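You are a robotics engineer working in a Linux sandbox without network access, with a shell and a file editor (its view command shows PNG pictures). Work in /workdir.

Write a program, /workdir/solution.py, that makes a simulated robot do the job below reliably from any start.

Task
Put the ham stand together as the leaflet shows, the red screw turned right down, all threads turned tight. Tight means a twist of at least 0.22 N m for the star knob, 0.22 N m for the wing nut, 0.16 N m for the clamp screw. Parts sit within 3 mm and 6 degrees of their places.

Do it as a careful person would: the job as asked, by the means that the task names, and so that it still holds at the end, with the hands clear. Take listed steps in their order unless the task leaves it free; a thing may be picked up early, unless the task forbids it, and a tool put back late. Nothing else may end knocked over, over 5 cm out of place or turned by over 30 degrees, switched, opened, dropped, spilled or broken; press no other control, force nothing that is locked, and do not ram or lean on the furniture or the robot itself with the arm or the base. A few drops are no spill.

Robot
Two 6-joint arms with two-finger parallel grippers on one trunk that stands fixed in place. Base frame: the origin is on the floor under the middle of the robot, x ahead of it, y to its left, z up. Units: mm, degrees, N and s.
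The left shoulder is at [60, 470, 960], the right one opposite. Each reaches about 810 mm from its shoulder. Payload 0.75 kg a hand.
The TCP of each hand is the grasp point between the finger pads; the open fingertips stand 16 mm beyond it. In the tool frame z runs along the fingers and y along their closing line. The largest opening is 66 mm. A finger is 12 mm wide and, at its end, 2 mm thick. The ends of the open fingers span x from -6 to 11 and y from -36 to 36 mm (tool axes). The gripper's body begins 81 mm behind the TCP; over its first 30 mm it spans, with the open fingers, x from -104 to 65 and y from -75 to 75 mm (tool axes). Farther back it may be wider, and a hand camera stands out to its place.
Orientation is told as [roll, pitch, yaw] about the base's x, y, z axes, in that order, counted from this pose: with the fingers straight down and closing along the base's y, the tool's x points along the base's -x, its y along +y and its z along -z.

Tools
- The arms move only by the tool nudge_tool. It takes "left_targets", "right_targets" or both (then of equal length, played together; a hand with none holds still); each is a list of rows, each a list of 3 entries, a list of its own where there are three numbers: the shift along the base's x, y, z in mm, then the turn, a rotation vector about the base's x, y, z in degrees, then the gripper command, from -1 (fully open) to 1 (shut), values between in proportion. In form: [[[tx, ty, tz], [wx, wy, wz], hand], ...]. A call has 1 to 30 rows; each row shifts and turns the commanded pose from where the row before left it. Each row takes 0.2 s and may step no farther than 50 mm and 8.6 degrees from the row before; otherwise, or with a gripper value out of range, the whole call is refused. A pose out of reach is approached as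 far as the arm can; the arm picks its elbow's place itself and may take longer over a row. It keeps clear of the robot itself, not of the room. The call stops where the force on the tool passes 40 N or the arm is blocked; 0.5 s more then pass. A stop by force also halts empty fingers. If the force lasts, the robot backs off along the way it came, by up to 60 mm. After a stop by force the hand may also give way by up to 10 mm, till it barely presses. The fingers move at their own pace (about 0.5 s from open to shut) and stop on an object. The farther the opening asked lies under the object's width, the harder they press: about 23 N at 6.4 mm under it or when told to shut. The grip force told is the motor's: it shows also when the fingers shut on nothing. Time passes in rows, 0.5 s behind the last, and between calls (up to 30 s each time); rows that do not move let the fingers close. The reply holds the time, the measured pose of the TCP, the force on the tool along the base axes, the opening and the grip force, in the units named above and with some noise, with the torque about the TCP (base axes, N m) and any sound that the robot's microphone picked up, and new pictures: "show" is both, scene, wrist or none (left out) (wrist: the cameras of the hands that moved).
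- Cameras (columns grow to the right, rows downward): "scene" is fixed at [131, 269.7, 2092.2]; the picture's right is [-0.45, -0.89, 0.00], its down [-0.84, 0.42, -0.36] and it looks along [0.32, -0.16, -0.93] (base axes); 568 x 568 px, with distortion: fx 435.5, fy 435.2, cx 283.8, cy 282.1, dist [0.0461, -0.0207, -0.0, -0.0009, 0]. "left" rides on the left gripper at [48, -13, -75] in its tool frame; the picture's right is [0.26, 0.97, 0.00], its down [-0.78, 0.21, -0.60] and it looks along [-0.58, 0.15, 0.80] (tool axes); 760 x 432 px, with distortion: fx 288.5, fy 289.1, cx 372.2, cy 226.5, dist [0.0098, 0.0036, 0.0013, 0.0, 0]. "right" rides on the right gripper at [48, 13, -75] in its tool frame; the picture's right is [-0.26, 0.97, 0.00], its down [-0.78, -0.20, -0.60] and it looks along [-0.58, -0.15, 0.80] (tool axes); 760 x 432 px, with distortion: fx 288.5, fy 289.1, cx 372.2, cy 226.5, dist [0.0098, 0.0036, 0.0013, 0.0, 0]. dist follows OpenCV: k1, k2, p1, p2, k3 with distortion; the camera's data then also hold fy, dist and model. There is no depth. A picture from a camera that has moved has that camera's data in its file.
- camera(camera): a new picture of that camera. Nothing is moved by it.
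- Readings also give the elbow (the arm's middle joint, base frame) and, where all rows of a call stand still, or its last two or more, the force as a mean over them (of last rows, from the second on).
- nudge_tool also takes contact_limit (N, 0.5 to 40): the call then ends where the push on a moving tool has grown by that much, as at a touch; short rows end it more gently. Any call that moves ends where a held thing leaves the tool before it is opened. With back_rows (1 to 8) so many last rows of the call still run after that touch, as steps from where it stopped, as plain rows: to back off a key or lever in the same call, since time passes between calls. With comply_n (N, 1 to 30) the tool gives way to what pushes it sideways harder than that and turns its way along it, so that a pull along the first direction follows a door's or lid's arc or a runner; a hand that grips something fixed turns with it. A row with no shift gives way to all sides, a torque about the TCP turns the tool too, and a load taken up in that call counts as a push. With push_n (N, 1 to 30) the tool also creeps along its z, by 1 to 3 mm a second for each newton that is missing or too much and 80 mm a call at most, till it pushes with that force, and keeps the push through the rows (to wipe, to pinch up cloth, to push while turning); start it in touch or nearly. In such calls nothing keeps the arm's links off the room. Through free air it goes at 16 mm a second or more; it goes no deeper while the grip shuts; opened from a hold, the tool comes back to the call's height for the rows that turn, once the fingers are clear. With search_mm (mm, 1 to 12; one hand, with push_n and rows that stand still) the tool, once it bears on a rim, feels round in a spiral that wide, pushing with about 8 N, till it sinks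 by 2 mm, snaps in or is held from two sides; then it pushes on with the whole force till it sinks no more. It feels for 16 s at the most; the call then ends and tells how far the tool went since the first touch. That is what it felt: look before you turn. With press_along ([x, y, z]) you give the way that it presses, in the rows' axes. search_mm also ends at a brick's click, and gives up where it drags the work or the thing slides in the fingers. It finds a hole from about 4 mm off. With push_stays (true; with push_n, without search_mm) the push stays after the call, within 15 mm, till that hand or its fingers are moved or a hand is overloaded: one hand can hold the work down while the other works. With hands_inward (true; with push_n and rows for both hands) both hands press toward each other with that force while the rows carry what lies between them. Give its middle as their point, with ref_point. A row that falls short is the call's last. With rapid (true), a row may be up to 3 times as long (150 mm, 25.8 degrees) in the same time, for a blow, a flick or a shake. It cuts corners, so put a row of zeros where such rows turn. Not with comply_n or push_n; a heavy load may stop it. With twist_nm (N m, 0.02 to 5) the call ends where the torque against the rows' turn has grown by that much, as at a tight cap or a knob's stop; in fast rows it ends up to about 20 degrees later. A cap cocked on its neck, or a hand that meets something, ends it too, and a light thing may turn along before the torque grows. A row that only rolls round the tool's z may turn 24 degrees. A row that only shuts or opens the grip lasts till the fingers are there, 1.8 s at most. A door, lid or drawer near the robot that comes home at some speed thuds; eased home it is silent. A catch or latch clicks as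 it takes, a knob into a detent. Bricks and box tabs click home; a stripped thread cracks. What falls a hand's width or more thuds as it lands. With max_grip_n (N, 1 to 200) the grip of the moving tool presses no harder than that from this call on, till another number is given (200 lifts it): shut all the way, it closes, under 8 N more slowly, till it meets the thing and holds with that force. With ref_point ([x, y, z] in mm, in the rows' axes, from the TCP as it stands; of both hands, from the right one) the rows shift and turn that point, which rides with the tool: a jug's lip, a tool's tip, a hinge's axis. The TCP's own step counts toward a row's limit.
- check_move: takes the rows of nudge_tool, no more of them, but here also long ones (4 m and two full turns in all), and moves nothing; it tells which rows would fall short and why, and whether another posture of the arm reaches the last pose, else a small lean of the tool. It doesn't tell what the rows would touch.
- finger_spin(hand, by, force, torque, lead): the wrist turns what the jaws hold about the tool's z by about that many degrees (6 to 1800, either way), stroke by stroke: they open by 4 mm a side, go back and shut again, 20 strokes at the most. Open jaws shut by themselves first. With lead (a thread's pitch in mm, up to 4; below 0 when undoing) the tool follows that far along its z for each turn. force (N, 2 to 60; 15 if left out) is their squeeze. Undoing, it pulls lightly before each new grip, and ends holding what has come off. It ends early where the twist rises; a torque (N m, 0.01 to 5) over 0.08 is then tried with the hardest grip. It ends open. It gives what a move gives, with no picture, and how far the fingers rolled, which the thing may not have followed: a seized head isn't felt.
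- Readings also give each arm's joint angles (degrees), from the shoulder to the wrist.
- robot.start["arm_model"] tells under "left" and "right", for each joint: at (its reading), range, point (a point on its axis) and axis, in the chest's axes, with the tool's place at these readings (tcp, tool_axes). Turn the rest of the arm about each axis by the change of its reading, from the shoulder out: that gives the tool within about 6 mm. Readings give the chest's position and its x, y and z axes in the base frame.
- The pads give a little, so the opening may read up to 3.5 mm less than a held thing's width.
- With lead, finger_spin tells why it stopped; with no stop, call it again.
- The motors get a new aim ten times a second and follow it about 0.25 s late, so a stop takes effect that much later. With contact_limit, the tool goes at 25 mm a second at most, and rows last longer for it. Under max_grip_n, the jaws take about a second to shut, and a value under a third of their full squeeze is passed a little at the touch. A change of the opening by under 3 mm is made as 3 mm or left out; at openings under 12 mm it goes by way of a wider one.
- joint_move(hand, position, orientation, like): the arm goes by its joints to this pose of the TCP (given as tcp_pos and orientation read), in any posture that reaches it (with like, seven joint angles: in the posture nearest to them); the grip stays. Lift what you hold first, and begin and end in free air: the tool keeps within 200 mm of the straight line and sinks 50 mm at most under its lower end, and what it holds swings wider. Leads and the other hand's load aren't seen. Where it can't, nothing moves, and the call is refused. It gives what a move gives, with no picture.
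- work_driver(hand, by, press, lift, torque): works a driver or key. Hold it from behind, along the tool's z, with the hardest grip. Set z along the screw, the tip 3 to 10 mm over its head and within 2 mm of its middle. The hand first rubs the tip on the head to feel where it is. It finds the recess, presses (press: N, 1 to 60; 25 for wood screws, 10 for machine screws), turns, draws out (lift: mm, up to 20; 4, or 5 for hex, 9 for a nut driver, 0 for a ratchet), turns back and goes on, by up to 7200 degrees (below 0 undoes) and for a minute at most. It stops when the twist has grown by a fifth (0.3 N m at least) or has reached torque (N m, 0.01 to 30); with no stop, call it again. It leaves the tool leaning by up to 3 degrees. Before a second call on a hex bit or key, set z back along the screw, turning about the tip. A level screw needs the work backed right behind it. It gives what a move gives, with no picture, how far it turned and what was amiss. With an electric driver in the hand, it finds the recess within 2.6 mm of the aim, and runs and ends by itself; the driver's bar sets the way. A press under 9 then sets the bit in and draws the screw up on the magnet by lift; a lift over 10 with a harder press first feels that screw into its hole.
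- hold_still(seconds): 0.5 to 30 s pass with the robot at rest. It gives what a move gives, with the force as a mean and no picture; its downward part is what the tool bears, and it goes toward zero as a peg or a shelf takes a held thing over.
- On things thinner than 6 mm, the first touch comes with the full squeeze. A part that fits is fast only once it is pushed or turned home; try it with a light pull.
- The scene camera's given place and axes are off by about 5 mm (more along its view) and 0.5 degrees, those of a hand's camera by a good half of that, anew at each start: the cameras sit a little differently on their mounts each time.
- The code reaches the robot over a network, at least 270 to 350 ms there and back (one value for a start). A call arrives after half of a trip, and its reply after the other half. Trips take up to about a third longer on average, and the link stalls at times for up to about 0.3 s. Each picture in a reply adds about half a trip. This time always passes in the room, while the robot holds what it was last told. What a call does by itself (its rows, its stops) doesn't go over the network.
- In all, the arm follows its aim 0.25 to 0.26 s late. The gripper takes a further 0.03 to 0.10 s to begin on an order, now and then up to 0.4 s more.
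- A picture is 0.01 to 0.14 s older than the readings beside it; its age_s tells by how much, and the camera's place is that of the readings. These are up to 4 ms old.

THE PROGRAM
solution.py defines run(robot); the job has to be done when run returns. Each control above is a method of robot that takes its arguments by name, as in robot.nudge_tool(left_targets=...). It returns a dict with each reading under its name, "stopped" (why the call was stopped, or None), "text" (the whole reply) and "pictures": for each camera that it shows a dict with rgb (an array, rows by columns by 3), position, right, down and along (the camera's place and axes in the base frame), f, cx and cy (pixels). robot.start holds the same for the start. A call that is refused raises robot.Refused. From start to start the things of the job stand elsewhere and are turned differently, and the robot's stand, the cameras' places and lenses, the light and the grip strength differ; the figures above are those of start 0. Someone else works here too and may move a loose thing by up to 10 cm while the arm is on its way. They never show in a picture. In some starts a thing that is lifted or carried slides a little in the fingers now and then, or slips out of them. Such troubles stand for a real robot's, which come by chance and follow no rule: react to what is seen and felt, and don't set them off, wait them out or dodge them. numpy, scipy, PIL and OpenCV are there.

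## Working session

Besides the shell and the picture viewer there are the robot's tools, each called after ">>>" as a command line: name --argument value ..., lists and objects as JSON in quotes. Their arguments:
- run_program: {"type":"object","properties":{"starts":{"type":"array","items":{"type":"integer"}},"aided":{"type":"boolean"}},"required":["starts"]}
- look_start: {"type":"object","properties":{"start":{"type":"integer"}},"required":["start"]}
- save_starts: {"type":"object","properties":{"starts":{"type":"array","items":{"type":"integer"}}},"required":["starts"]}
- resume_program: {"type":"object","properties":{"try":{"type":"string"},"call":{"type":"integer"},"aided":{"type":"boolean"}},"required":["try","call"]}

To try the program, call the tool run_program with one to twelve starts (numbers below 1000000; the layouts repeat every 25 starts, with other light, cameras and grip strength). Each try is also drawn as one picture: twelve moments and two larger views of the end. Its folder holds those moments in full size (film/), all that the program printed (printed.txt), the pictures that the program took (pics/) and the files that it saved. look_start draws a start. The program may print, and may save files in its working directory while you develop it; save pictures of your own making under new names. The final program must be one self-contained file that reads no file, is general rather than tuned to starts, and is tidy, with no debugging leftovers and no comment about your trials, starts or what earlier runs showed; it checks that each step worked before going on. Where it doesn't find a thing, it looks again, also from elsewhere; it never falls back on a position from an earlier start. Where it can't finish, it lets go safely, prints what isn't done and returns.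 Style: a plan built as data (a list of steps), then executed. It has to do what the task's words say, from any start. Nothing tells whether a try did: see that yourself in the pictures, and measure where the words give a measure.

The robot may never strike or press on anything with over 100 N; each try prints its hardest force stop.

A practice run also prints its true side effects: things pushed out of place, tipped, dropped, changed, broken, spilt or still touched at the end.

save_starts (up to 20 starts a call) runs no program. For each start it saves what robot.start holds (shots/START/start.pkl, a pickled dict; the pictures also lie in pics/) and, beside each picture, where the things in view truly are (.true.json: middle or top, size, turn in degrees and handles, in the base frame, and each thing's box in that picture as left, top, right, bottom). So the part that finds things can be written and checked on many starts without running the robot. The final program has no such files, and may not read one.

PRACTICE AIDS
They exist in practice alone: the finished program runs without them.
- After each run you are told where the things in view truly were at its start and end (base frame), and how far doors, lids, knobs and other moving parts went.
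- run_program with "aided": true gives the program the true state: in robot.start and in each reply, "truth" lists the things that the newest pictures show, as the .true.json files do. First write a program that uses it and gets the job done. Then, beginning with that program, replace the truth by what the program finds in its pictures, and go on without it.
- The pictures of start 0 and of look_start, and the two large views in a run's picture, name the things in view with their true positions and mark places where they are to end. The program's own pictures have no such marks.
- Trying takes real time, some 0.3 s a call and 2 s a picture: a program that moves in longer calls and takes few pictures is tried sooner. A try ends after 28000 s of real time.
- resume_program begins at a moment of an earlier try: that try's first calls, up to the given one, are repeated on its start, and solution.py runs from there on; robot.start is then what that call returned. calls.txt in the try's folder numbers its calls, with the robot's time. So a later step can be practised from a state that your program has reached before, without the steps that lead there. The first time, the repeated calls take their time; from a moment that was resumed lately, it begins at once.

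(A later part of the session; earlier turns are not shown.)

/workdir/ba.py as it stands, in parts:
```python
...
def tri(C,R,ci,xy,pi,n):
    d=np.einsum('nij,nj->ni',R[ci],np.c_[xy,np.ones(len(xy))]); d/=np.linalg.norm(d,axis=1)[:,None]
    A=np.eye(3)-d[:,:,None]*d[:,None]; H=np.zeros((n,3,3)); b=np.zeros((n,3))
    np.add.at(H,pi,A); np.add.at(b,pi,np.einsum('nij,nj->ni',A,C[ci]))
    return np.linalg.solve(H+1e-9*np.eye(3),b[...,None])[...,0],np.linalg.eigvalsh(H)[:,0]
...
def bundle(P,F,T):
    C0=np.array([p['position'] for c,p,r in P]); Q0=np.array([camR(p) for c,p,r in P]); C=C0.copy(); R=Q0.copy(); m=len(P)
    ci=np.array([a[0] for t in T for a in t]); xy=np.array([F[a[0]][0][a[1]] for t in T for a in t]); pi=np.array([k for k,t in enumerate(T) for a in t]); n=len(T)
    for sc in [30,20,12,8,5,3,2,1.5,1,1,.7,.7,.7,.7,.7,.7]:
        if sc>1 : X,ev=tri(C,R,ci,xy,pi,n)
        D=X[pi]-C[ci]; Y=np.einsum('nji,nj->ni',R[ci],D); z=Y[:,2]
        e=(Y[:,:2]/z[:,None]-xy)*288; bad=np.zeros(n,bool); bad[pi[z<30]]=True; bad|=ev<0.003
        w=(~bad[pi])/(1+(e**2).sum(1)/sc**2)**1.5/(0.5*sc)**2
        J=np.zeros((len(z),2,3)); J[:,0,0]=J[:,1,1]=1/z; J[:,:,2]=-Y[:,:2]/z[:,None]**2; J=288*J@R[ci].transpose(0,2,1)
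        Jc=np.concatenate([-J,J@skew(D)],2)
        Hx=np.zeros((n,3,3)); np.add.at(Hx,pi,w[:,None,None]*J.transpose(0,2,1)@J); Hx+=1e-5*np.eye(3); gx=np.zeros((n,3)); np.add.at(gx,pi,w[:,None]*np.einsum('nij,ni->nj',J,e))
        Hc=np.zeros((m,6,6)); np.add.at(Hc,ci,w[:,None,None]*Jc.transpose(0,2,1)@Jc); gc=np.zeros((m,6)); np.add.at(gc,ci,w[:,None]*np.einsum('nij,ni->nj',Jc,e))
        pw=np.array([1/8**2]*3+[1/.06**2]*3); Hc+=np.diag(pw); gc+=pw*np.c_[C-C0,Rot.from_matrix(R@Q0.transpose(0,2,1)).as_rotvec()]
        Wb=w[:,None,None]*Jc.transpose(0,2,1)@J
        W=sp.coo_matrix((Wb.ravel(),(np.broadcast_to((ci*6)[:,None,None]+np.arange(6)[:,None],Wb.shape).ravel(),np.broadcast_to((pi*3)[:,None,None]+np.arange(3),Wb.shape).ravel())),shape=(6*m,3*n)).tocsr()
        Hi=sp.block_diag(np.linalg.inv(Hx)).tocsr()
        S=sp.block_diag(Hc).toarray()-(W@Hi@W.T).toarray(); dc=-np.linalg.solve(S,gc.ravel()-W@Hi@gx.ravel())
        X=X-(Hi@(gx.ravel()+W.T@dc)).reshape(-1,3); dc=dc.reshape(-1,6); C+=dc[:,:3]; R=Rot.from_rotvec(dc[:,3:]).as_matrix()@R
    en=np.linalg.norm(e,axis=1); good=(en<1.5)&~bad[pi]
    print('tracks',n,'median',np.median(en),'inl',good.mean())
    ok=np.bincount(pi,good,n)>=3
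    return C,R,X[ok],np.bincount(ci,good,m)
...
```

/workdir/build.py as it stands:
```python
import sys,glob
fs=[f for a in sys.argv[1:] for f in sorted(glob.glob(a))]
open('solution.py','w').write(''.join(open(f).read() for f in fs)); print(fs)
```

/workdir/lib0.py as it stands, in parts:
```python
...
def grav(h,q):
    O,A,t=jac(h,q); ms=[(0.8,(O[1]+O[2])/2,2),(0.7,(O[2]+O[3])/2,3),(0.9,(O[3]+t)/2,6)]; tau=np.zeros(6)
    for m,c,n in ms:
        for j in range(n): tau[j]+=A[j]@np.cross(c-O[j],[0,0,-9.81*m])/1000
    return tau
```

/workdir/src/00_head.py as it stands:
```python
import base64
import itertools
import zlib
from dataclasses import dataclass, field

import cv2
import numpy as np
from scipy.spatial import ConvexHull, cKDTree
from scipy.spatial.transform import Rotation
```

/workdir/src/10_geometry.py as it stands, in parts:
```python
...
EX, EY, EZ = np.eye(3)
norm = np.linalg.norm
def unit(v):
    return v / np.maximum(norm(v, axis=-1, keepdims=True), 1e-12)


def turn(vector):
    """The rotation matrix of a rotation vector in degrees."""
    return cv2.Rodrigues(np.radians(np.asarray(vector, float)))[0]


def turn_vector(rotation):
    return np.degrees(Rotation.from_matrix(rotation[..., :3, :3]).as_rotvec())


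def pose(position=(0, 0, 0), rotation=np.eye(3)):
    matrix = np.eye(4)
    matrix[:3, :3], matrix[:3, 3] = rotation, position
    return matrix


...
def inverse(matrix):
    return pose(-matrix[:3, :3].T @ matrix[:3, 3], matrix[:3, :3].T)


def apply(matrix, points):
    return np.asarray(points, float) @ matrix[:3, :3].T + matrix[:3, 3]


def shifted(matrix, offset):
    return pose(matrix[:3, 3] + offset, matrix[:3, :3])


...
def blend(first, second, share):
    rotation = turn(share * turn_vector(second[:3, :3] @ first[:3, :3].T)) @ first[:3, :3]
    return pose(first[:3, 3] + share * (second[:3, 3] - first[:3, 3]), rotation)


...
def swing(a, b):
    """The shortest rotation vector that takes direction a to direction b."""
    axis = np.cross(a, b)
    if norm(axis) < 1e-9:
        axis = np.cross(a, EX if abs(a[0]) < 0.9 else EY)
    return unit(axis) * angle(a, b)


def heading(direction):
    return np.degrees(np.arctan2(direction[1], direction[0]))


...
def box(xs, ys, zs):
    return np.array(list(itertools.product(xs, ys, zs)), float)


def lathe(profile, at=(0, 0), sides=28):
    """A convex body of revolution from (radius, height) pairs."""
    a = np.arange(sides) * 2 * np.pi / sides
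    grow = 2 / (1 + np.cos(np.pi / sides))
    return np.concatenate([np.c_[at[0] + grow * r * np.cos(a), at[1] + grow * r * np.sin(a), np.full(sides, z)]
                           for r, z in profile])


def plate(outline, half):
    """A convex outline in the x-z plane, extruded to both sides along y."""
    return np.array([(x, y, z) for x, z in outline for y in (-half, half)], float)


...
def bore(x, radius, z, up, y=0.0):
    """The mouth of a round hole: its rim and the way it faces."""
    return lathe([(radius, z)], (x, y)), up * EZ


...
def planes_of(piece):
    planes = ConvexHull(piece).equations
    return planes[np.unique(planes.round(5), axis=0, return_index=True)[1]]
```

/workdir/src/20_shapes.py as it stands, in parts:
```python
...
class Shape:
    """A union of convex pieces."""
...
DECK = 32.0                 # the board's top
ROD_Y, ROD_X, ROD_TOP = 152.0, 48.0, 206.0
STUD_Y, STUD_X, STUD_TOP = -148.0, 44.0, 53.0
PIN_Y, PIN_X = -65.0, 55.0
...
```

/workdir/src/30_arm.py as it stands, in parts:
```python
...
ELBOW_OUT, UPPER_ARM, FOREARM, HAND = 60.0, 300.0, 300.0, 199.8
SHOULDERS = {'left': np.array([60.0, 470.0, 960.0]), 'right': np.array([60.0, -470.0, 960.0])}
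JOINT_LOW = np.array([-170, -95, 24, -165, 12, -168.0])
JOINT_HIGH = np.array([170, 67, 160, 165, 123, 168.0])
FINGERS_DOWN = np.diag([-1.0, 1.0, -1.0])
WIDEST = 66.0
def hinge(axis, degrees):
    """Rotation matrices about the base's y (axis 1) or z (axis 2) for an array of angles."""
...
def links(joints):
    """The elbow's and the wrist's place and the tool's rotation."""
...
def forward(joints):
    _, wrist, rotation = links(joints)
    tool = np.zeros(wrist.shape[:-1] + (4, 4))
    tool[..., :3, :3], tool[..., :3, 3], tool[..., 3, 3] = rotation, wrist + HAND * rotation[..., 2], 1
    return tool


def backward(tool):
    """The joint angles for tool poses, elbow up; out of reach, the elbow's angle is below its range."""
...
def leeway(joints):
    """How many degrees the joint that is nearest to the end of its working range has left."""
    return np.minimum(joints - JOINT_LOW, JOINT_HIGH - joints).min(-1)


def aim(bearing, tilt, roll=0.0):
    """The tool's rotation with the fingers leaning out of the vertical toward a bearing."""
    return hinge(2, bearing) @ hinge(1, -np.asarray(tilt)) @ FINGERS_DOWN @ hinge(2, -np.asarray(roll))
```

View /workdir/view/a.png

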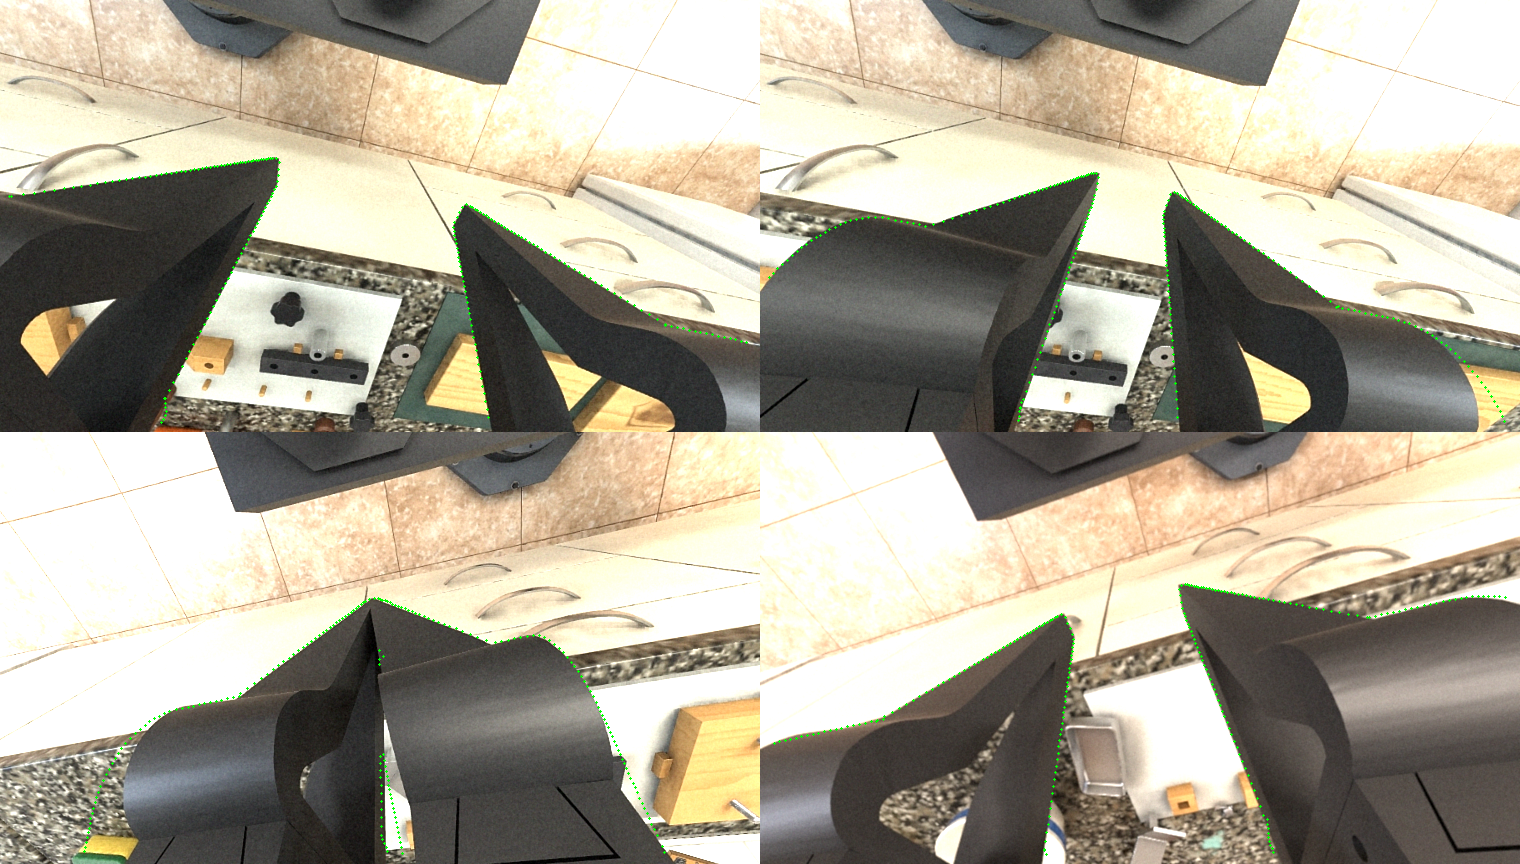

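```bash
cd /workdir; cat >> src/10_geometry.py <<'E'


def skin(pieces, spacing):
    """Points that cover the surfaces of convex pieces, their corners among them."""
    points = [np.vstack(pieces)]
    for piece in pieces:
        for a, b, c in piece[ConvexHull(piece).simplices]:
            steps = int(2 * max(norm(b - a), norm(c - a), norm(c - b)) / spacing) + 1
            u, v = np.mgrid[:steps + 1, :steps + 1].reshape(2, -1) / steps
            points.append((a + np.outer(u, b - a) + np.outer(v, c - a))[u + v < 1.0001])
    points = np.vstack(points)
    return points[np.unique(np.floor(points / spacing), axis=0, return_index=True)[1]]


def carry(poses, points):
    """Points as each of many poses places them."""
    return np.swapaxes(poses[..., :3, :3] @ points.T + poses[..., :3, 3:], -1, -2)


def cross_matrix(vectors):
    return -np.cross(vectors[..., None, :], np.eye(3))
E
cat >> src/20_shapes.py <<'E'
BOARD = Shape([box((-79, 79), (-200, 200), (8, DECK))],
              [bore(x, 6.6, DECK, 1, PIN_Y) for x in (-PIN_X, PIN_X)])
POSTS = Shape([lathe([(4, DECK), (4, top - 1), (3, top)], (side * x, y), 16) for side in (-1, 1)
               for x, y, top in ((ROD_X, ROD_Y, ROD_TOP), (STUD_X, STUD_Y, STUD_TOP))])

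# One finger of a shut gripper, and the rest of the hand, in the tool's frame.
FINGER = [np.vstack([box((-2, 8.5), (0, 2), (16,)), box((-24, 21), (5, 27), (-45,))]),
          np.vstack([plate([(15 + 14 * np.cos(a), -53 + 14 * np.sin(a)) for a in np.radians(range(-30, 111, 20))], 10)
                     + (0, 15.5, 0), box((-35, 17), (6, 25), (-74,)), box((-30,), (5, 27), (-45,))])]
HAND_BODY = [box((-30, 22), (-75, 75), (-108, -76)), box((22, 65), (-24, 24), (-108, -73)),
             box((-125, -57), (-21, 21), (-145, -90)), box((-57, 12), (-21, 21), (-140, -108)),
             lathe([(36, -137), (36, -215)], sides=12)]


def fingers(opening):
    return [(piece + (0, opening / 2, 0)) * (1, side, 1) for side in (-1, 1) for piece in FINGER]
E
cat >> src/30_arm.py <<'E'


def droop(joints):
    """How far the soft joints give way to the arm's weight, and the friction that holds each back."""
    elbow, wrist, rotation = links(joints)
    q = np.moveaxis(np.asarray(joints, float), -1, 0)
    hand, fore = wrist + HAND / 2 * rotation[..., 2], (elbow + wrist) / 2
    upper = 0.4 * elbow + 0.7 * fore + 0.9 * hand
    lower = 0.7 * fore + 0.9 * hand - 1.6 * elbow
    outward = hinge(2, q[0])[..., 0]
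    shoulder, bend, none = np.sum(upper * outward, -1) / 102, np.sum(lower * outward, -1) / 102, 0 * q[0]
    pitch_axis = (hinge(2, q[0]) @ hinge(1, q[1] + q[2]) @ hinge(2, q[3]))[..., 1]
    load = np.cross(hand - wrist, -EZ) * 0.9 / 102
    sag = [none, 0.16 * shoulder, 0.17 * bend, 0.8 * np.sum(load * unit(wrist - elbow), -1),
           0.3 * np.sum(load * pitch_axis, -1), none]
    friction = [none + 0.28, 0.15 + 0.06 * abs(shoulder), none + 0.45, none + 0.13, none + 0.11, none + 0.22]
    return np.stack(sag, -1), np.stack(friction, -1)


class Arm:
    """One arm: its readings, its calibration and the rows that move it."""

    def __init__(self, robot, side):
        self.robot, self.side = robot, side
        self.read(robot.start)
        self.base = pose(SHOULDERS[side])       # the shoulder in the world
        self.offsets = np.zeros(6)              # true joint angles less their readings
        self.given_mount = inverse(forward(self.joints)) @ self.camera_pose(robot.start['pictures'][side])
        self.mount = self.given_mount           # the camera in the tool's frame
        self.way = np.zeros(6)                  # the way that each joint has last moved
        self.aimed = self.joints - 0.75 * droop(self.joints)[0]
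        self.width = self.opening

    def read(self, reply):
        side = self.side
        rotation = Rotation.from_euler('xyz', reply[side + '_orientation'], degrees=True).as_matrix()
        self.joints = backward(pose(reply[side + '_tcp_pos'] - SHOULDERS[side], rotation @ FINGERS_DOWN))
        self.opening = reply[side + '_opening']
        self.force, self.torque = np.array(reply[side + '_ft_force']), np.array(reply[side + '_wrist_torque'])

    def camera_pose(self, picture):
        return shifted(picture_pose(picture), -SHOULDERS[self.side])

    def place(self, joints):
        """Where the tool truly is at these readings."""
        return self.base @ forward(joints + self.offsets)

    def solve(self, tool):
        return backward(inverse(self.base) @ tool) - self.offsets

    @property
    def tool(self):
        return self.place(self.joints)

    def send(self, aims, rest=0, **options):
        """Commands joint angles as rows; tells whether they all ran."""
        rows, last, grip = [], forward(self.aimed), float(np.clip(1 - 2 * self.width / WIDEST, -1, 1))
        for joints in aims:
            goal = forward(joints)
            shift, spin = goal[:3, 3] - last[:3, 3], turn_vector(goal[:3, :3] @ last[:3, :3].T)
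            count = int(max(norm(shift) / 49, norm(spin) / 8.5)) + 1
            rows += [[(shift / count).tolist(), (spin / count).tolist(), grip]] * count
            last, self.aimed = goal, joints
        rows += [[[0, 0, 0], [0, 0, 0], grip]] * rest
        for first in range(0, len(rows), 30):
            reply = self.robot.nudge_tool(**{self.side + '_targets': rows[first:first + 30]}, **options)
            self.read(reply)
            if reply['stopped']:
                self.way[:] = 0
                self.anchor()
                return False
        return True

    def anchor(self):
        """In free air: takes the readings as the result of what was last commanded."""
        sag, friction = droop(self.joints)
        self.aimed = self.joints - sag + friction * self.way

    def follow(self, path, free=True, **options):
        """Goes along joint angles, leading each joint by its sag and its friction."""
        path, reached, ways = np.asarray(path), self.joints.copy(), []
        for joints in path:
            moves = abs(joints - reached) > 0.08
            self.way[moves], reached[moves] = np.sign(joints - reached)[moves], joints[moves]
            ways.append(self.way.copy())
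        sag, friction = droop(path)
        done = self.send(path - sag + friction * ways, **options)
        if free:
            self.anchor()
        return done

    def travel(self, stops, **options):
        """Goes by the joints through some postures, easing off at the end."""
        path = [self.joints]
        for stop in stops:
            start = path[-1]
            count = int(max(norm((forward(stop) - forward(start))[:3, 3]) / 40, norm(stop - start) / 11)) + 1
            path += [start + (stop - start) * k / count for k in range(1, count + 1)]
        ending = [path[-2] + (path[-1] - path[-2]) * share for share in (0.6, 0.9, 1.0)]
        return self.follow(path[1:-1] + ending, **options)

    def slide(self, goal, pace=12.0, **options):
        """Moves the tool straight to a pose, so many mm a row."""
        start = self.tool
        spin = norm(turn_vector(goal[:3, :3] @ start[:3, :3].T))
        count = int(max(norm(goal[:3, 3] - start[:3, 3]) / pace, spin / 6)) + 1
        shares = np.r_[np.arange(1, count), count - 0.3, count] / count
        return self.follow(self.solve(np.array([blend(start, goal, share) for share in shares])), **options)

    def grip(self, width):
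        self.width = width
        self.send([], rest=1)

    def look(self):
        picture = self.robot.camera(camera=self.side)['pictures'][self.side]
        return View(picture, self, backward(self.camera_pose(picture) @ inverse(self.given_mount)))
E
cat > src/35_room.py <<'E'


# ---------------------------------------------------------------------------------------------
# What stands in the way.
# ---------------------------------------------------------------------------------------------
MAT_TOP = 8.0
MAT = box((-110, 108), (-554, 545), (0, MAT_TOP))
WORKPLACE = [
    box((-134, 460), (-880, 880), (-30, 0)), MAT,
    box((232, 460), (-880, 880), (0, 330)),
    box((-130, 232), (590, 880), (0, 60)), box((160, 232), (450, 680), (0, 100)), box((184, 232), (255, 430), (0, 30)),
    box((170, 232), (130, 200), (0, 40)), box((222, 260), (-640, -480), (0, 200)),
    lathe([(78, 0), (78, 75)], (28, -728)),
    box((53, 90), (-417, -255), (0, 32)),
    np.vstack([box((135, 300), (-350, 100), (0,)), box((265, 300), (-350, 100), (280,))]),
]
FINGER_SKIN = np.vstack([skin([np.vstack([FINGER[0][:4], (FINGER[0][:4] + FINGER[0][4:]) / 2])], 3.0),
                         skin(FINGER, 7.0)])
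BODY_SKIN = skin(HAND_BODY, 10.0)
BODY_MARGIN = 5.0


def finger_skin(opening):
    return np.vstack([(FINGER_SKIN + (0, opening / 2, 0)) * (1, side, 1) for side in (-1, 1)])


class Relief:
    """Solids as seen from above: the height of what stands on each square millimetre."""
    CORNER, SIZE = np.array([-260, -880]), np.array([720, 1760])
    REACHES = (0, 1, 2, 4, 7, 12, 20)
    LINK_RADIUS = 42

    def __init__(self, solids, ground=None):
        top = np.full(self.SIZE, -400, np.float32) if ground is None else ground.top.copy()
        for solid in solids:
            self.stamp(top, solid)
        self.top, self.spread = top, None

    def stamp(self, top, solid):
        low = np.clip(np.floor(solid.min(0)[:2]) - self.CORNER, 0, self.SIZE).astype(int)
        high = np.clip(np.ceil(solid.max(0)[:2]) + 1 - self.CORNER, 0, self.SIZE).astype(int)
        x, y = np.ogrid[low[0]:high[0], low[1]:high[1]]
        roof, floor = np.inf, -np.inf
        for a, b, c, d in planes_of(solid):
            height = -(a * (x + self.CORNER[0]) + b * (y + self.CORNER[1]) + d - 0.3) / (c if abs(c) > 1e-6 else 1e-6)
            roof, floor = (np.minimum(roof, height), floor) if c > -1e-6 else (roof, np.maximum(floor, height))
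        patch = top[low[0]:high[0], low[1]:high[1]]
        np.maximum(patch, np.where(roof >= floor, roof - 0.3, -400), out=patch)

    def levels(self):
        """The relief, widened by each of the reaches and by the radius of the arm's links."""
        if self.spread is None:
            level, self.spread = np.round(self.top * 10).astype(np.int16), []
            for reach in range(self.REACHES[-1] + 1):
                if reach in self.REACHES:
                    self.spread.append(level.ravel())
                level = cv2.dilate(level, cv2.getStructuringElement((cv2.MORPH_CROSS, cv2.MORPH_RECT)[reach % 2], (3, 3)))
            side = 2 * (self.LINK_RADIUS - self.REACHES[-1]) - 9
            self.spread.append(cv2.dilate(level, np.ones((side, side), np.uint8)).ravel())
        return self.spread

    def cells(self, points):
        x = np.clip((points[..., 0] + (0.5 - self.CORNER[0])).astype(np.int32), 0, self.SIZE[0] - 1)
        y = np.clip((points[..., 1] + (0.5 - self.CORNER[1])).astype(np.int32), 0, self.SIZE[1] - 1)
        return x * self.SIZE[1] + y

    def height(self, points, reach=0):
        return self.levels()[self.REACHES.index(reach)][self.cells(np.asarray(points))] / 10

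    def clearance(self, points):
        """The room, up to 20 mm, that is left round each set of points (below zero: they touch)."""
        levels, cells, z = self.levels(), self.cells(points), points[..., 2]
        room = np.full(z.shape, float(self.REACHES[-1]), np.float32)
        near = z < levels[-2][cells] / 10 + self.REACHES[-1]
        cells, z = cells[near], z[near]
        gaps = [np.hypot(reach, np.maximum(z - level[cells] / 10, 0)) for reach, level in zip(self.REACHES, levels[1:-1])]
        room[near] = np.min(gaps + [z - levels[0][cells] / 10], axis=0)
        return room.min(-1)

    def room_for(self, arm, joints, points):
        """The clearance of an arm in each of some postures, with these points (tool frame) beside its body."""
        room = np.zeros(len(joints))
        for first in range(0, len(joints), 200):
            some = joints[first:first + 200]
            tools = arm.place(some).astype(np.float32)
            elbow, wrist, _ = links(some + arm.offsets)
            line = apply(arm.base, elbow[:, None] + (wrist - elbow)[:, None] * np.linspace(0, 1, 12)[:, None])
            room[first:first + 200] = np.min([
                self.clearance(carry(tools, points.astype(np.float32))),
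                self.clearance(carry(tools, BODY_SKIN.astype(np.float32))) - BODY_MARGIN,
                (line[..., 2] - self.levels()[-1][self.cells(line)] / 10).min(-1) - self.LINK_RADIUS], axis=0)
        return room
E
cat > src/40_camera.py <<'E'


# ---------------------------------------------------------------------------------------------
# Pictures, and the calibration of an arm from the pictures of its own camera.
# ---------------------------------------------------------------------------------------------
def picture_pose(picture):
    left, _, right = np.linalg.svd(np.c_[picture['right'], picture['down'], picture['along']])
    return pose(picture['position'], left @ right)


class View:
    """A picture with its camera; a hand's camera comes with the arm and its joint angles."""

    def __init__(self, picture, arm=None, joints=None):
        self.rgb, self.arm, self.joints = picture['rgb'], arm, joints
        self.size = np.array(self.rgb.shape[1::-1])
        self.focus = np.array([picture['f'], picture.get('fy', picture['f'])])
        self.centre = np.array([picture['cx'], picture['cy']])
        self.dist = np.array(picture.get('dist', np.zeros(5)), float)
        self.opening = arm.opening if arm else 0.0
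        self.pose = arm.place(joints) @ arm.mount if arm else picture_pose(picture)
        self.labels = None

    def local(self, points):
        return (points - self.pose[:3, 3]) @ self.pose[:3, :3]

    def pixels(self, local):
        flat = np.clip(local[..., :2] / np.maximum(local[..., 2:], 1.0), -30, 30)
        k1, k2, p1, p2, k3 = self.dist
        near = np.clip(flat, -1.6, 1.6)
        r = np.minimum(np.sum(flat ** 2, -1, keepdims=True), 2.6)
        bent = flat * (1 + r * (k1 + r * (k2 + r * k3))) + 2 * near * (near @ (p2, p1))[..., None] + r * (p2, p1)
        return bent * self.focus + self.centre

    def project(self, points):
        return self.pixels(self.local(points))

    def flat(self, pixels):
        """Where pixels lie on the plane at depth one."""
        matrix = np.array([[self.focus[0], 0, self.centre[0]], [0, self.focus[1], self.centre[1]], [0, 0, 1]])
        return cv2.undistortPoints(np.array(pixels, float).reshape(-1, 1, 2), matrix, self.dist).reshape(-1, 2)

    def rays(self, pixels):
        flat = self.flat(pixels)
        return unit(np.c_[flat, np.ones(len(flat))] @ self.pose[:3, :3].T)

    def blind(self, margin=1.0):
        """The pixels that the hand's own fingers may cover."""
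        mask = np.zeros(self.size[::-1], np.uint8)
        for piece in fingers(self.opening) if self.arm else []:
            local = apply(inverse(self.arm.mount), piece)
            grown = local[:, None] + margin * box((-1, 1), (-1, 1), (0,))
            cv2.fillConvexPoly(mask, cv2.convexHull(self.pixels(grown.reshape(-1, 3)).round().astype(np.int32)), 1)
        return mask


def feature_tracks(views):
    """Spots that three or more views share: for each sighting its view, its spot and its flat position."""
    sift, found, groups = cv2.SIFT_create(2000, contrastThreshold=0.02), [], {}
    for view in views:
        keys, marks = sift.detectAndCompute(cv2.cvtColor(view.rgb, cv2.COLOR_RGB2GRAY), 1 - view.blind(4.0))
        found.append((view.flat([np.subtract(key.pt, 0.25) for key in keys]), np.sqrt(marks / marks.sum(1)[:, None])))

    def root(item):
        while groups.setdefault(item, item) != item:
            item = groups[item]
        return item

    for i, j in itertools.combinations(range(len(views)), 2):
        likeness = found[i][1] @ found[j][1].T
        own, other, back = np.arange(len(likeness)), likeness.argmax(1), likeness.argmax(0)
        best = likeness[own, other]
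        likeness[own, other] = 0
        sure = (1 - best < 0.64 * (1 - likeness.max(1))) & (back[other] == own)
        if sure.sum() < 20:
            continue
        own, other = own[sure], other[sure]
        _, fits = cv2.findEssentialMat(found[i][0][own], found[j][0][other], np.eye(3), cv2.RANSAC, 0.999, 0.0035)
        if fits is not None and fits.sum() >= 18:
            for a, b in zip(own[fits[:, 0] > 0], other[fits[:, 0] > 0]):
                groups[root((i, a))] = root((j, b))
    tracks = {}
    for item in list(groups):
        tracks.setdefault(root(item), []).append(item)
    tracks = [track for track in tracks.values() if 3 <= len(track) == len({view for view, _ in track})]
    sightings = [(view, spot, found[view][0][key]) for spot, track in enumerate(tracks) for view, key in track]
    return [np.array(column) for column in zip(*sightings)]


def summed(index, values, count):
    total = np.zeros((count,) + values.shape[1:])
    np.add.at(total, index, values)
    return total


def calibrate(arm, views):
    """Fits the joint offsets and the camera's mount so that the views agree; returns the spots that they share."""
    seen_in, spot, flat = feature_tracks(views)
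    count, spots, joints = len(views), spot.max() + 1, np.array([view.joints for view in views])
    spread = np.r_[0.01, [1.5] * 4, 4, [3] * 3, [0.35] * 3, np.tile([0.2] * 3 + [0.04] * 3, count)]
    state = np.zeros(len(spread))

    def cameras(values):
        mount = arm.given_mount @ pose(values[6:9], turn(values[9:12]))
        poses, slack = arm.base @ forward(joints + values[:6]) @ mount, values[12:].reshape(-1, 6)
        poses[:, :3, 3] += slack[:, :3]
        poses[:, :3, :3] = Rotation.from_rotvec(slack[:, 3:], degrees=True).as_matrix() @ poses[:, :3, :3]
        return poses, mount

    for scale in (30, 20, 12, 8, 5, 3, 2, 1.5, 1, 1, 0.7, 0.7, 0.7, 0.7):
        poses = cameras(state)[0]
        origin, axes = poses[seen_in, :3, 3], poses[seen_in, :3, :3]
        if scale > 1:
            ray = unit(np.einsum('nij,nj->ni', axes, np.c_[flat, np.ones(len(flat))]))
            across = np.eye(3) - ray[:, :, None] * ray[:, None]
            firmness = summed(spot, across, spots) + 1e-9 * np.eye(3)
            points = np.linalg.solve(firmness, summed(spot, across @ origin[..., None], spots))[..., 0]
        offset = points[spot] - origin
        local = np.einsum('nji,nj->ni', axes, offset)
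        depth = np.maximum(local[:, 2:], 1)
        sound = (np.linalg.eigvalsh(firmness)[:, 0] > 0.003) & (summed(spot, depth[:, 0] < 30, spots) == 0)
        error = (local[:, :2] / depth - flat) * views[0].focus[0]
        weight = (sound[spot] / (1 + np.sum(error ** 2, 1) / scale ** 2) ** 1.5 / (0.5 * scale) ** 2)[:, None, None]
        by_point = np.concatenate([np.tile(np.eye(2), (len(flat), 1, 1)), (-local[:, :2] / depth)[..., None]], 2)
        by_point = views[0].focus[0] / depth[..., None] * by_point @ np.swapaxes(axes, 1, 2)
        by_camera = np.concatenate([-by_point, np.radians(by_point @ cross_matrix(offset))], 2)
        point_t, camera_t = weight * np.swapaxes(by_point, 1, 2), weight * np.swapaxes(by_camera, 1, 2)
        point_inverse = np.linalg.inv(summed(spot, point_t @ by_point, spots) + 1e-5 * np.eye(3))
        point_pull = summed(spot, point_t @ error[..., None], spots)
        mixed = np.zeros((spots, count, 6, 3))
        mixed[spot, seen_in] = camera_t @ by_point
        mixed = mixed.reshape(spots, -1, 3)
        reduced = mixed @ point_inverse
        normal = block_diag(*summed(seen_in, camera_t @ by_camera, count)) - np.tensordot(reduced, mixed, ((0, 2), (0, 2)))
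        pull = summed(seen_in, camera_t @ error[..., None], count).ravel() - (reduced @ point_pull).sum(0)[:, 0]
        moved = [cameras(state + 0.01 * step)[0] for step in np.eye(12, len(state))]
        chain = np.column_stack([np.c_[(m - poses)[:, :3, 3], turn_vector(m @ np.linalg.inv(poses))].ravel() * 100
                                 for m in moved] + [np.eye(6 * count)])
        step = -np.linalg.solve(chain.T @ normal @ chain + np.diag(spread ** -2), chain.T @ pull + state / spread ** 2)
        state += step
        points -= (point_inverse @ (point_pull + (chain @ step @ mixed)[..., None]))[..., 0]
    poses, arm.mount = cameras(state)
    arm.offsets = state[:6]
    for view, camera in zip(views, poses):
        view.pose = camera
    return points[sound & (summed(spot, norm(error, axis=1) < 1.2, spots) >= 3)]


def level(arm, views, points):
    """Turns and shifts the arm's base so that the counter, on which most of the spots lie, is the plane z = 0."""
    points = points[(abs(points[:, 2]) < 40) & (abs(points[:, 0] - 50) < 200)]
    terms, rng = np.c_[points[:, :2], np.ones(len(points))], np.random.default_rng(0)
    guesses = [np.linalg.lstsq(terms[some], points[some, 2], rcond=None)[0]
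               for some in rng.integers(len(points), size=(400, 3))]
    plane = max(guesses, key=lambda guess: np.sum(abs(terms @ guess - points[:, 2]) < 0.8))
    for scale in (1, 0.7, 0.5, 0.5):
        weight = 1 / (1 + ((terms @ plane - points[:, 2]) / scale) ** 2)
        plane = np.linalg.lstsq(terms * weight[:, None], points[:, 2] * weight, rcond=None)[0]
    rebase(arm, views, pose(rotation=turn(swing(np.r_[-plane[:2], 1], EZ))) @ pose(-plane[2] * EZ))


def rebase(arm, views, motion):
    arm.base = motion @ arm.base
    for view in views:
        view.pose = motion @ view.pose
E
sed -i 's/^from scipy.spatial import ConvexHull, cKDTree/from scipy.linalg import block_diag\nfrom scipy.spatial import ConvexHull/' src/00_head.py
cat > src/60_routes.py <<'E'


# ---------------------------------------------------------------------------------------------
# Ways through the room, and places to look from.
# ---------------------------------------------------------------------------------------------
class Trouble(Exception):
    """A step did not come out as it should."""


def between(start, stop):
    count = int(max(norm((forward(stop) - forward(start))[:3, 3]) / 8, norm(stop - start) / 3)) + 2
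    return np.linspace(start, stop, count)


def route(arm, relief, goal, points):
    """Postures that lead from the arm's to the goal, with room for the hand and these points (tool frame)."""
    ends = np.array([arm.joints, goal])
    end_room, tools = relief.room_for(arm, ends, points), arm.place(ends)

    def lifted(tool, lift, back=0.0):
        inward = unit((arm.base[:3, 3] - tool[:3, 3]) * (1, 1, 0))
        return np.clip(arm.solve(shifted(tool, lift * EZ + back * inward)), JOINT_LOW, JOINT_HIGH)

    def passable(start, stop):
        path = between(start, stop)
        away = norm(arm.place(path)[:, None, :3, 3] - tools[:, :3, 3], axis=-1)
        wanted = np.minimum((np.minimum(end_room - 1.2, 0.6 * end_room) + 0.1 * away).min(1), 14)
        return np.all(relief.room_for(arm, path, points) >= wanted)

    steps = [(0, 0), (30, 0), (70, 0), (120, 0), (120, 50), (180, 0), (180, 80), (250, 40), (250, 130)]
    exits, entries = ([stop for stop in [end] + [lifted(tool, *step) for step in steps[1:]] if passable(end, stop)]
                      for end, tool in zip(ends, tools))
    middle = arm.place(ends.mean(0))
    detours = [[]] + [[lifted(middle, max(height - middle[2, 3], 0), back)]
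                      for height, back in ((180, 0), (270, 30), (320, 120), (320, 220))]
    options = [[ends[0], a, *via, b, goal] for a in exits for via in detours for b in entries]
    for stops in sorted(options, key=lambda option: norm(np.diff(option, axis=0) * (2, 2, 2, 1, 1, 1), axis=1).sum()):
        if all(passable(a, b) for a, b in zip(stops[1:-2], stops[2:-1])):
            return [b for a, b in zip(stops, stops[1:]) if norm(b - a) > 1e-6] or [goal]
    raise Trouble('the %s arm finds no free way' % arm.side)


def lookouts(arm, relief, target, distances, points):
    """Postures in which the hand's camera has a clear sight of a point: joint angles, camera poses and room."""
    bearing, tilt, distance, row = np.array(list(itertools.product(
        np.arange(-180, 180, 15), (-15, 0, 15, 30, 45, 60), distances, (-0.5, -0.25, 0.0)))).T
    rotation, mount = aim(bearing, tilt), arm.mount
    sight = rotation @ mount[:3, :3] @ unit(np.c_[0 * row, row, 1 + 0 * row])[..., None]
    tools = np.tile(np.eye(4), (len(row), 1, 1))
    tools[:, :3, :3], tools[:, :3, 3] = rotation, target - sight[..., 0] * distance[:, None] - rotation @ mount[:3, 3]
    joints = arm.solve(tools)
    joints = joints[(leeway(joints) > 0) & (sight[:, 2, 0] < -0.25)]
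    eyes = (arm.place(joints) @ mount)[:, :3, 3]
    line = eyes[:, None] + (target - eyes)[:, None] * np.linspace(0, 0.8, 30)[:, None]
    joints = joints[(line[..., 2] > relief.height(line)).all(1)]
    room = relief.room_for(arm, joints, points)
    return joints[room > 8], arm.place(joints[room > 8]) @ mount, room[room > 8]
E
cat > dev_log.py <<'E'

import pickle,time,json,os
np.set_printoptions(suppress=True,linewidth=200,precision=2)
class Spy:
    """records what the robot is told and answers"""
    def __init__(s,robot): s._r=robot; s.start=robot.start; s.Refused=robot.Refused; s.log=[]; s.last=robot.start; s.n=0
    def __getattr__(s,name):
        def f(**k):
            r=getattr(s._r,name)(**k); s.last=r; s.n+=1
            odd=[a for a in r if 'reach' in a]
            if r.get('stopped') or odd: print('   !',s.n,r.get('stopped'),odd)
            s.log.append((name,k,{a:b for a,b in r.items() if a not in('pictures','text')})); return r
        return f
def layout_of(start):
    """board centre in the base frame, from the aided truth"""
    for s in range(25):
        T=json.load(open(f'/workdir/shots/{s}/pics/000_scene.true.json'))['things']
        if sum(any(norm(np.subtract(t['centre'],u['centre']))<3 for u in start['truth']) for t in T)>9: return s,np.r_[np.array(json.load(open('/workdir/boards.json'))[str(s)])+[2,-2],900]
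KIND={'column foot ring':'ring','turned column':'column','spacer sleeve':'sleeve','steady pin':'pin','notched yoke':'yoke','clamp bar':'bar','cradle foot':'foot','ham cradle':'cradle','drip dish':'dish','star knob':'knob','wing nut':'nut','clamp screw':'screw'}
E
cat > e3.py <<'E'
def survey_stops(arm):
    s=1 if arm.side=='left' else -1; out=[]
    for x,y,db,tilt in [(120,560,0,10),(-40,520,35,-10),(-20,380,-30,-10),(130,400,20,20),(110,250,-35,25),(-30,250,25,0),(40,150,10,25),(0,60,-15,20),(30,-20,15,40),(-20,130,-40,30),(60,330,-60,15),(60,450,55,25)]:
        t=np.array([x,s*y,0.]); b=heading(t-arm.base[:3,3])+s*db
        for more in range(0,60,5):
            R=aim(b,tilt+more); sight=R@arm.mount[:3,:3]@unit(np.array([0,-.42,1])); h=(275 if y>330 else 330)-more*1.5
            T=pose(t+sight*h/sight[2]-R@arm.mount[:3,3],R); q=arm.solve(T)
            if leeway(q)>0 and ROOM.room_for(arm,q[None],finger_skin(66))[0]>13: out.append(q); break
    return out
def run(robot):
    global ROOM
    robot=Spy(robot); lay,W=layout_of(robot.start); rng=np.random.default_rng(int(robot.start['pictures']['left']['rgb'].sum()))
    arms=[Arm(robot,h) for h in SHOULDERS]; shots=[]; things={}
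    def note(r):
        for t in r.get('truth',[]): things[(t['name'],)+tuple(np.round(np.array(t['centre'])/5))]=t
    def snap(a,kind):
        v=a.look(); r=robot.last; note(r); name=f'v{len(shots):03d}.png'; cv2.imwrite(name,v.rgb[...,::-1])
        shots.append(dict(file=name,side=a.side,kind=kind,opening=a.opening,pic={k:x for k,x in r['pictures'][a.side].items() if k!='rgb'},truth=r.get('truth'),joints=v.joints))
    def scene():
        r=robot.camera(camera='scene'); note(r); p=r['pictures']['scene']; name=f'v{len(shots):03d}.png'; cv2.imwrite(name,p['rgb'][...,::-1])
        shots.append(dict(file=name,side='scene',kind='scene',pic={k:x for k,x in p.items() if k!='rgb'},truth=r.get('truth')))
    note(robot.start); ground=Relief(WORKPLACE+BOARD.pieces+[lathe([(14,0),(14,216)],(x,ROD_Y)) for x in(-48,48)]+POSTS.pieces)
    ROOM=Relief([box((-130,232),(200,600),(0,100)),box((-130,232),(-660,-50),(0,85))],ground); scene()
    for a in arms:
        a.base=shifted(a.base,-W); a.slide(shifted(a.tool,[0,0,50]),30)
    for a in arms: a.home=backward(pose([190,0,200],aim(0,0)))-[0,0,0,0,0,0]; a.travel([a.home])
    scene()
    for a in arms:
        st=survey_stops(a); print(a.side,len(st))
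        for q in st:
            try: a.travel(route(a,ROOM,q,finger_skin(66))); snap(a,'survey')
            except Trouble as e: print(e)
        a.travel(route(a,ROOM,a.home,finger_skin(66)))
    def solid(t):
        c=np.array(t['centre'])-W; sz=np.array(t['size'])/2
        if t['tilt']==0: return apply(pose(c,turn([0,0,t['yaw']])),box(*[(-v-3,v+3) for v in sz]))
        return lathe([(norm(sz)+3,0),(norm(sz)+3,t['foot_top_z'][1]-897)],c[:2])
    ROOM=Relief([solid(t) for t in things.values() if t['name'] in KIND],ground); print(lay,W,len(things),{t['name'] for t in things.values()}-set(KIND))
    for a in arms:
        s=1 if a.side=='left' else -1
        P=[np.array(t['centre'])-W for t in things.values() if t['name'] in KIND]; P=[p for p in P if s*p[1]>0]
        P+=[np.array(t['centre'])-W for t in things.values() if s<0 and t['name'] in('wing nut','clamp screw')]
        P+=[np.array(p) for p in ([(48,152,200),(-48,152,200),(0,152,60)] if s>0 else [(44,-148,45),(0,-60,32)])]
        for p in sorted(P,key=lambda p:-s*p[1]):
            w=rng.choice([66,66,50,rng.uniform(10,45)]); Q,C,room=lookouts(a,ROOM,p+rng.normal(0,8,3),[rng.uniform(115,170),rng.uniform(150,220)],np.vstack([finger_skin(66),finger_skin(w)]))
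            Q=Q[room>14]
            if not len(Q): continue
            q=Q[np.argmin(norm(Q-a.joints,axis=1)*rng.uniform(.25,1,len(Q))+30*rng.random(len(Q)))]
            try: rt=route(a,ROOM,q,np.vstack([finger_skin(a.opening),finger_skin(w)]))
            except Trouble as e: print(e); continue
            a.width=w; a.travel(rt); snap(a,'close')
        a.travel(route(a,ROOM,a.home,finger_skin(66)))
    start={k:v for k,v in robot.start.items() if k!='pictures'}; start['pictures']={c:{k:x for k,x in p.items() if k!='rgb'} for c,p in robot.start['pictures'].items()}
    pickle.dump(dict(start=start,layout=lay,W=W,shots=shots,things=list(things.values())),open('data.pkl','wb')); print('cpu',time.process_time())
E
python build.py 'src/*.py' dev_log.py e3.py && python -c "
import time;t=time.time()
exec(open('solution.py').read())
print(time.time()-t,len(FINGER_SKIN),len(BODY_SKIN)); t=time.time(); R=Relief(WORKPLACE); print(time.time()-t); R.levels(); print(time.time()-t)
from lib0 import grav
q=np.array([10,20,60,15,70,-30.]); print(droop(q),grav('left',np.radians(q))); print(cross_matrix(np.array([1,2,3.]))@[4,5,7],np.cross([1,2,3],[4,5,7]))
print(backward(pose([190,0,200],aim(0,0))))
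st,log=pickle.load(open('runs/008_start0/log.pkl','rb')); print(type(st['truth']),st['truth'][0],[ (n,len(r.get('truth',[]))) for n,k,r,s in log[:8]])
"
```

```text
['src/00_head.py', 'src/10_geometry.py', 'src/20_shapes.py', 'src/30_arm.py', 'src/35_room.py', 'src/40_camera.py', 'src/60_routes.py', 'dev_log.py', 'e3.py']
0.5569438934326172 488 860
0.08387637138366699
0.10784792900085449
(array([ 0.  ,  1.15,  0.69, -0.17,  0.13,  0.  ]), array([0.28, 0.58, 0.45, 0.13, 0.11, 0.22])) [ 0.    7.18  4.06 -0.21  0.43  0.  ]
[-1.  5. -3.] [-1  5 -3]
[  0.   -28.44  97.46   0.   110.98   0.  ]
<class 'list'> {'name': 'column foot ring', 'centre': [497.0, 578.0, 905.0], 'size': [38.0, 38.0, 10.0], 'yaw': 91.0, 'tilt': 0, 'foot_top_z': [900.0, 910.0]} [('nudge_tool', 16), ('nudge_tool', 16), ('nudge_tool', 16), ('nudge_tool', 16), ('nudge_tool', 16), ('nudge_tool', 16), ('camera', 16), ('nudge_tool', 16)]
```

```bash
cd /workdir; python - <<'E'
s=open('e3.py').read()
s=s.replace("-[0,0,0,0,0,0]; a.travel([a.home])\n    scene()\n","+[60 if a.side=='left' else -60,0,0,0,0,0]; a.travel([a.home])\n    scene(); snap(arms[0],'home'); snap(arms[1],'home')\n    for q in survey_stops(arms[0])[0:4:3]: arms[0].travel(route(arms[0],ROOM,q,finger_skin(66))); scene()\n")
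open('e3.py','w').write(s)
E
python build.py 'src/*.py' dev_log.py e3.py
```

```text
['src/00_head.py', 'src/10_geometry.py', 'src/20_shapes.py', 'src/30_arm.py', 'src/35_room.py', 'src/40_camera.py', 'src/60_routes.py', 'dev_log.py', 'e3.py']
```

>>> run_program --starts '[26,38]' --aided true

```text
start 26: the program ran to its end; ended at 213 s after 117 calls; force stops 0; side effects: none; picture: runs/010_start26/film.png
truly, at the start (base frame, mm): column foot ring middle [356.0, 562.0, 909.0], turned 151.0 degrees; turned column middle [621.0, 258.0, 940.0], turned 11.0 degrees; spacer sleeve middle [413.0, 572.0, 915.0], turned 160.0 degrees; steady pin middle [543.0, -270.0, 946.0], turned -90.0 degrees; column foot ring middle [555.0, 530.0, 913.0], turned 69.0 degrees; turned column middle [561.0, 402.0, 948.0], turned -87.0 degrees; spacer sleeve middle [373.0, 334.0, 923.0], turned 34.0 degrees; steady pin middle [543.0, -325.0, 946.0], turned -90.0 degrees; notched yoke middle [476.0, 305.0, 922.0], turned -90.0 degrees; clamp bar middle [541.0, 501.0, 914.0], turned -25.0 degrees; cradle foot middle [434.0, -372.0, 926.0], turned 11.0 degrees; ham cradle middle [570.0, -532.0, 936.0], turned -35.0 degrees; drip dish middle [445.0, -561.0, 915.0], turned 169.0 degrees; star knob middle [543.0, 295.0, 921.0], turned -11.0 degrees; wing nut middle [375.0, -241.0, 916.0], turned -87.0 degrees; star knob middle [404.0, 244.0, 921.0], turned -144.0 degrees
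truly, at the end (base frame, mm): column foot ring middle [356.0, 562.0, 909.0], turned 151.0 degrees; turned column middle [621.0, 258.0, 940.0], turned 11.0 degrees; spacer sleeve middle [413.0, 572.0, 915.0], turned 160.0 degrees; steady pin middle [543.0, -270.0, 946.0], turned -90.0 degrees; column foot ring middle [555.0, 530.0, 913.0], turned 69.0 degrees; spacer sleeve middle [373.0, 334.0, 923.0], turned 34.0 degrees; steady pin middle [543.0, -325.0, 946.0], turned -90.0 degrees; notched yoke middle [476.0, 305.0, 922.0], turned -90.0 degrees; clamp bar middle [541.0, 501.0, 914.0], turned -25.0 degrees; cradle foot middle [434.0, -372.0, 926.0], turned 11.0 degrees; ham cradle middle [570.0, -532.0, 936.0], turned -35.0 degrees; drip dish middle [445.0, -561.0, 915.0], turned 169.0 degrees; wing nut middle [375.0, -241.0, 916.0], turned -87.0 degrees; star knob middle [404.0, 244.0, 921.0], turned -144.0 degrees; wing nut middle [593.0, -436.0, 908.0], turned 14.0 degrees; clamp screw middle [477.0, -237.0, 921.0], turned 78.0 degrees
left 12
right 12
1 [473.   3. 900.] 18 set()
cpu 4.134785934

start 38: the program ran to its end; ended at 203 s after 107 calls; force stops 0; side effects: none; picture: runs/010_start38/film.png
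truly, at the start (base frame, mm): column foot ring middle [449.0, 194.0, 913.0], turned 21.0 degrees; turned column middle [632.0, 206.0, 948.0], turned 34.0 degrees; spacer sleeve middle [504.0, 357.0, 923.0], turned -138.0 degrees; steady pin middle [593.0, -320.0, 946.0], turned -90.0 degrees; column foot ring middle [465.0, 487.0, 913.0], turned 116.0 degrees; turned column middle [670.0, 286.0, 940.0], turned -155.0 degrees; spacer sleeve middle [643.0, 130.0, 915.0], turned -34.0 degrees; steady pin middle [593.0, -375.0, 946.0], turned -90.0 degrees; notched yoke middle [526.0, 255.0, 922.0], turned -90.0 degrees; clamp bar middle [608.0, 496.0, 914.0], turned 150.0 degrees; cradle foot middle [521.0, -360.0, 929.0], turned -90.0 degrees; ham cradle middle [674.0, -595.0, 919.0], turned -128.0 degrees; drip dish middle [496.0, -572.0, 917.0], turned 28.0 degrees; star knob middle [414.0, 346.0, 921.0], turned 122.0 degrees; wing nut middle [635.0, -404.0, 910.0], turned -76.0 degrees; star knob middle [474.0, 297.0, 921.0], turned -77.0 degrees
truly, at the end (base frame, mm): column foot ring middle [449.0, 194.0, 913.0], turned 21.0 degrees; turned column middle [632.0, 206.0, 948.0], turned 34.0 degrees; spacer sleeve middle [504.0, 357.0, 923.0], turned -138.0 degrees; steady pin middle [593.0, -320.0, 946.0], turned -90.0 degrees; column foot ring middle [465.0, 487.0, 913.0], turned 116.0 degrees; turned column middle [670.0, 286.0, 940.0], turned -155.0 degrees; spacer sleeve middle [643.0, 130.0, 915.0], turned -34.0 degrees; steady pin middle [593.0, -375.0, 946.0], turned -90.0 degrees; notched yoke middle [550.0, 319.0, 922.0], turned -90.0 degrees; clamp bar middle [608.0, 496.0, 914.0], turned 150.0 degrees; cradle foot middle [521.0, -360.0, 929.0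], turned -90.0 degrees; ham cradle middle [674.0, -595.0, 919.0], turned -128.0 degrees; drip dish middle [496.0, -572.0, 917.0], turned 28.0 degrees; star knob middle [414.0, 346.0, 921.0], turned 122.0 degrees; wing nut middle [635.0, -404.0, 910.0], turned -76.0 degrees; star knob middle [474.0, 297.0, 921.0], turned -77.0 degrees
left 12
right 12
13 [523. -47. 900.] 16 set()
cpu 3.620962037
```

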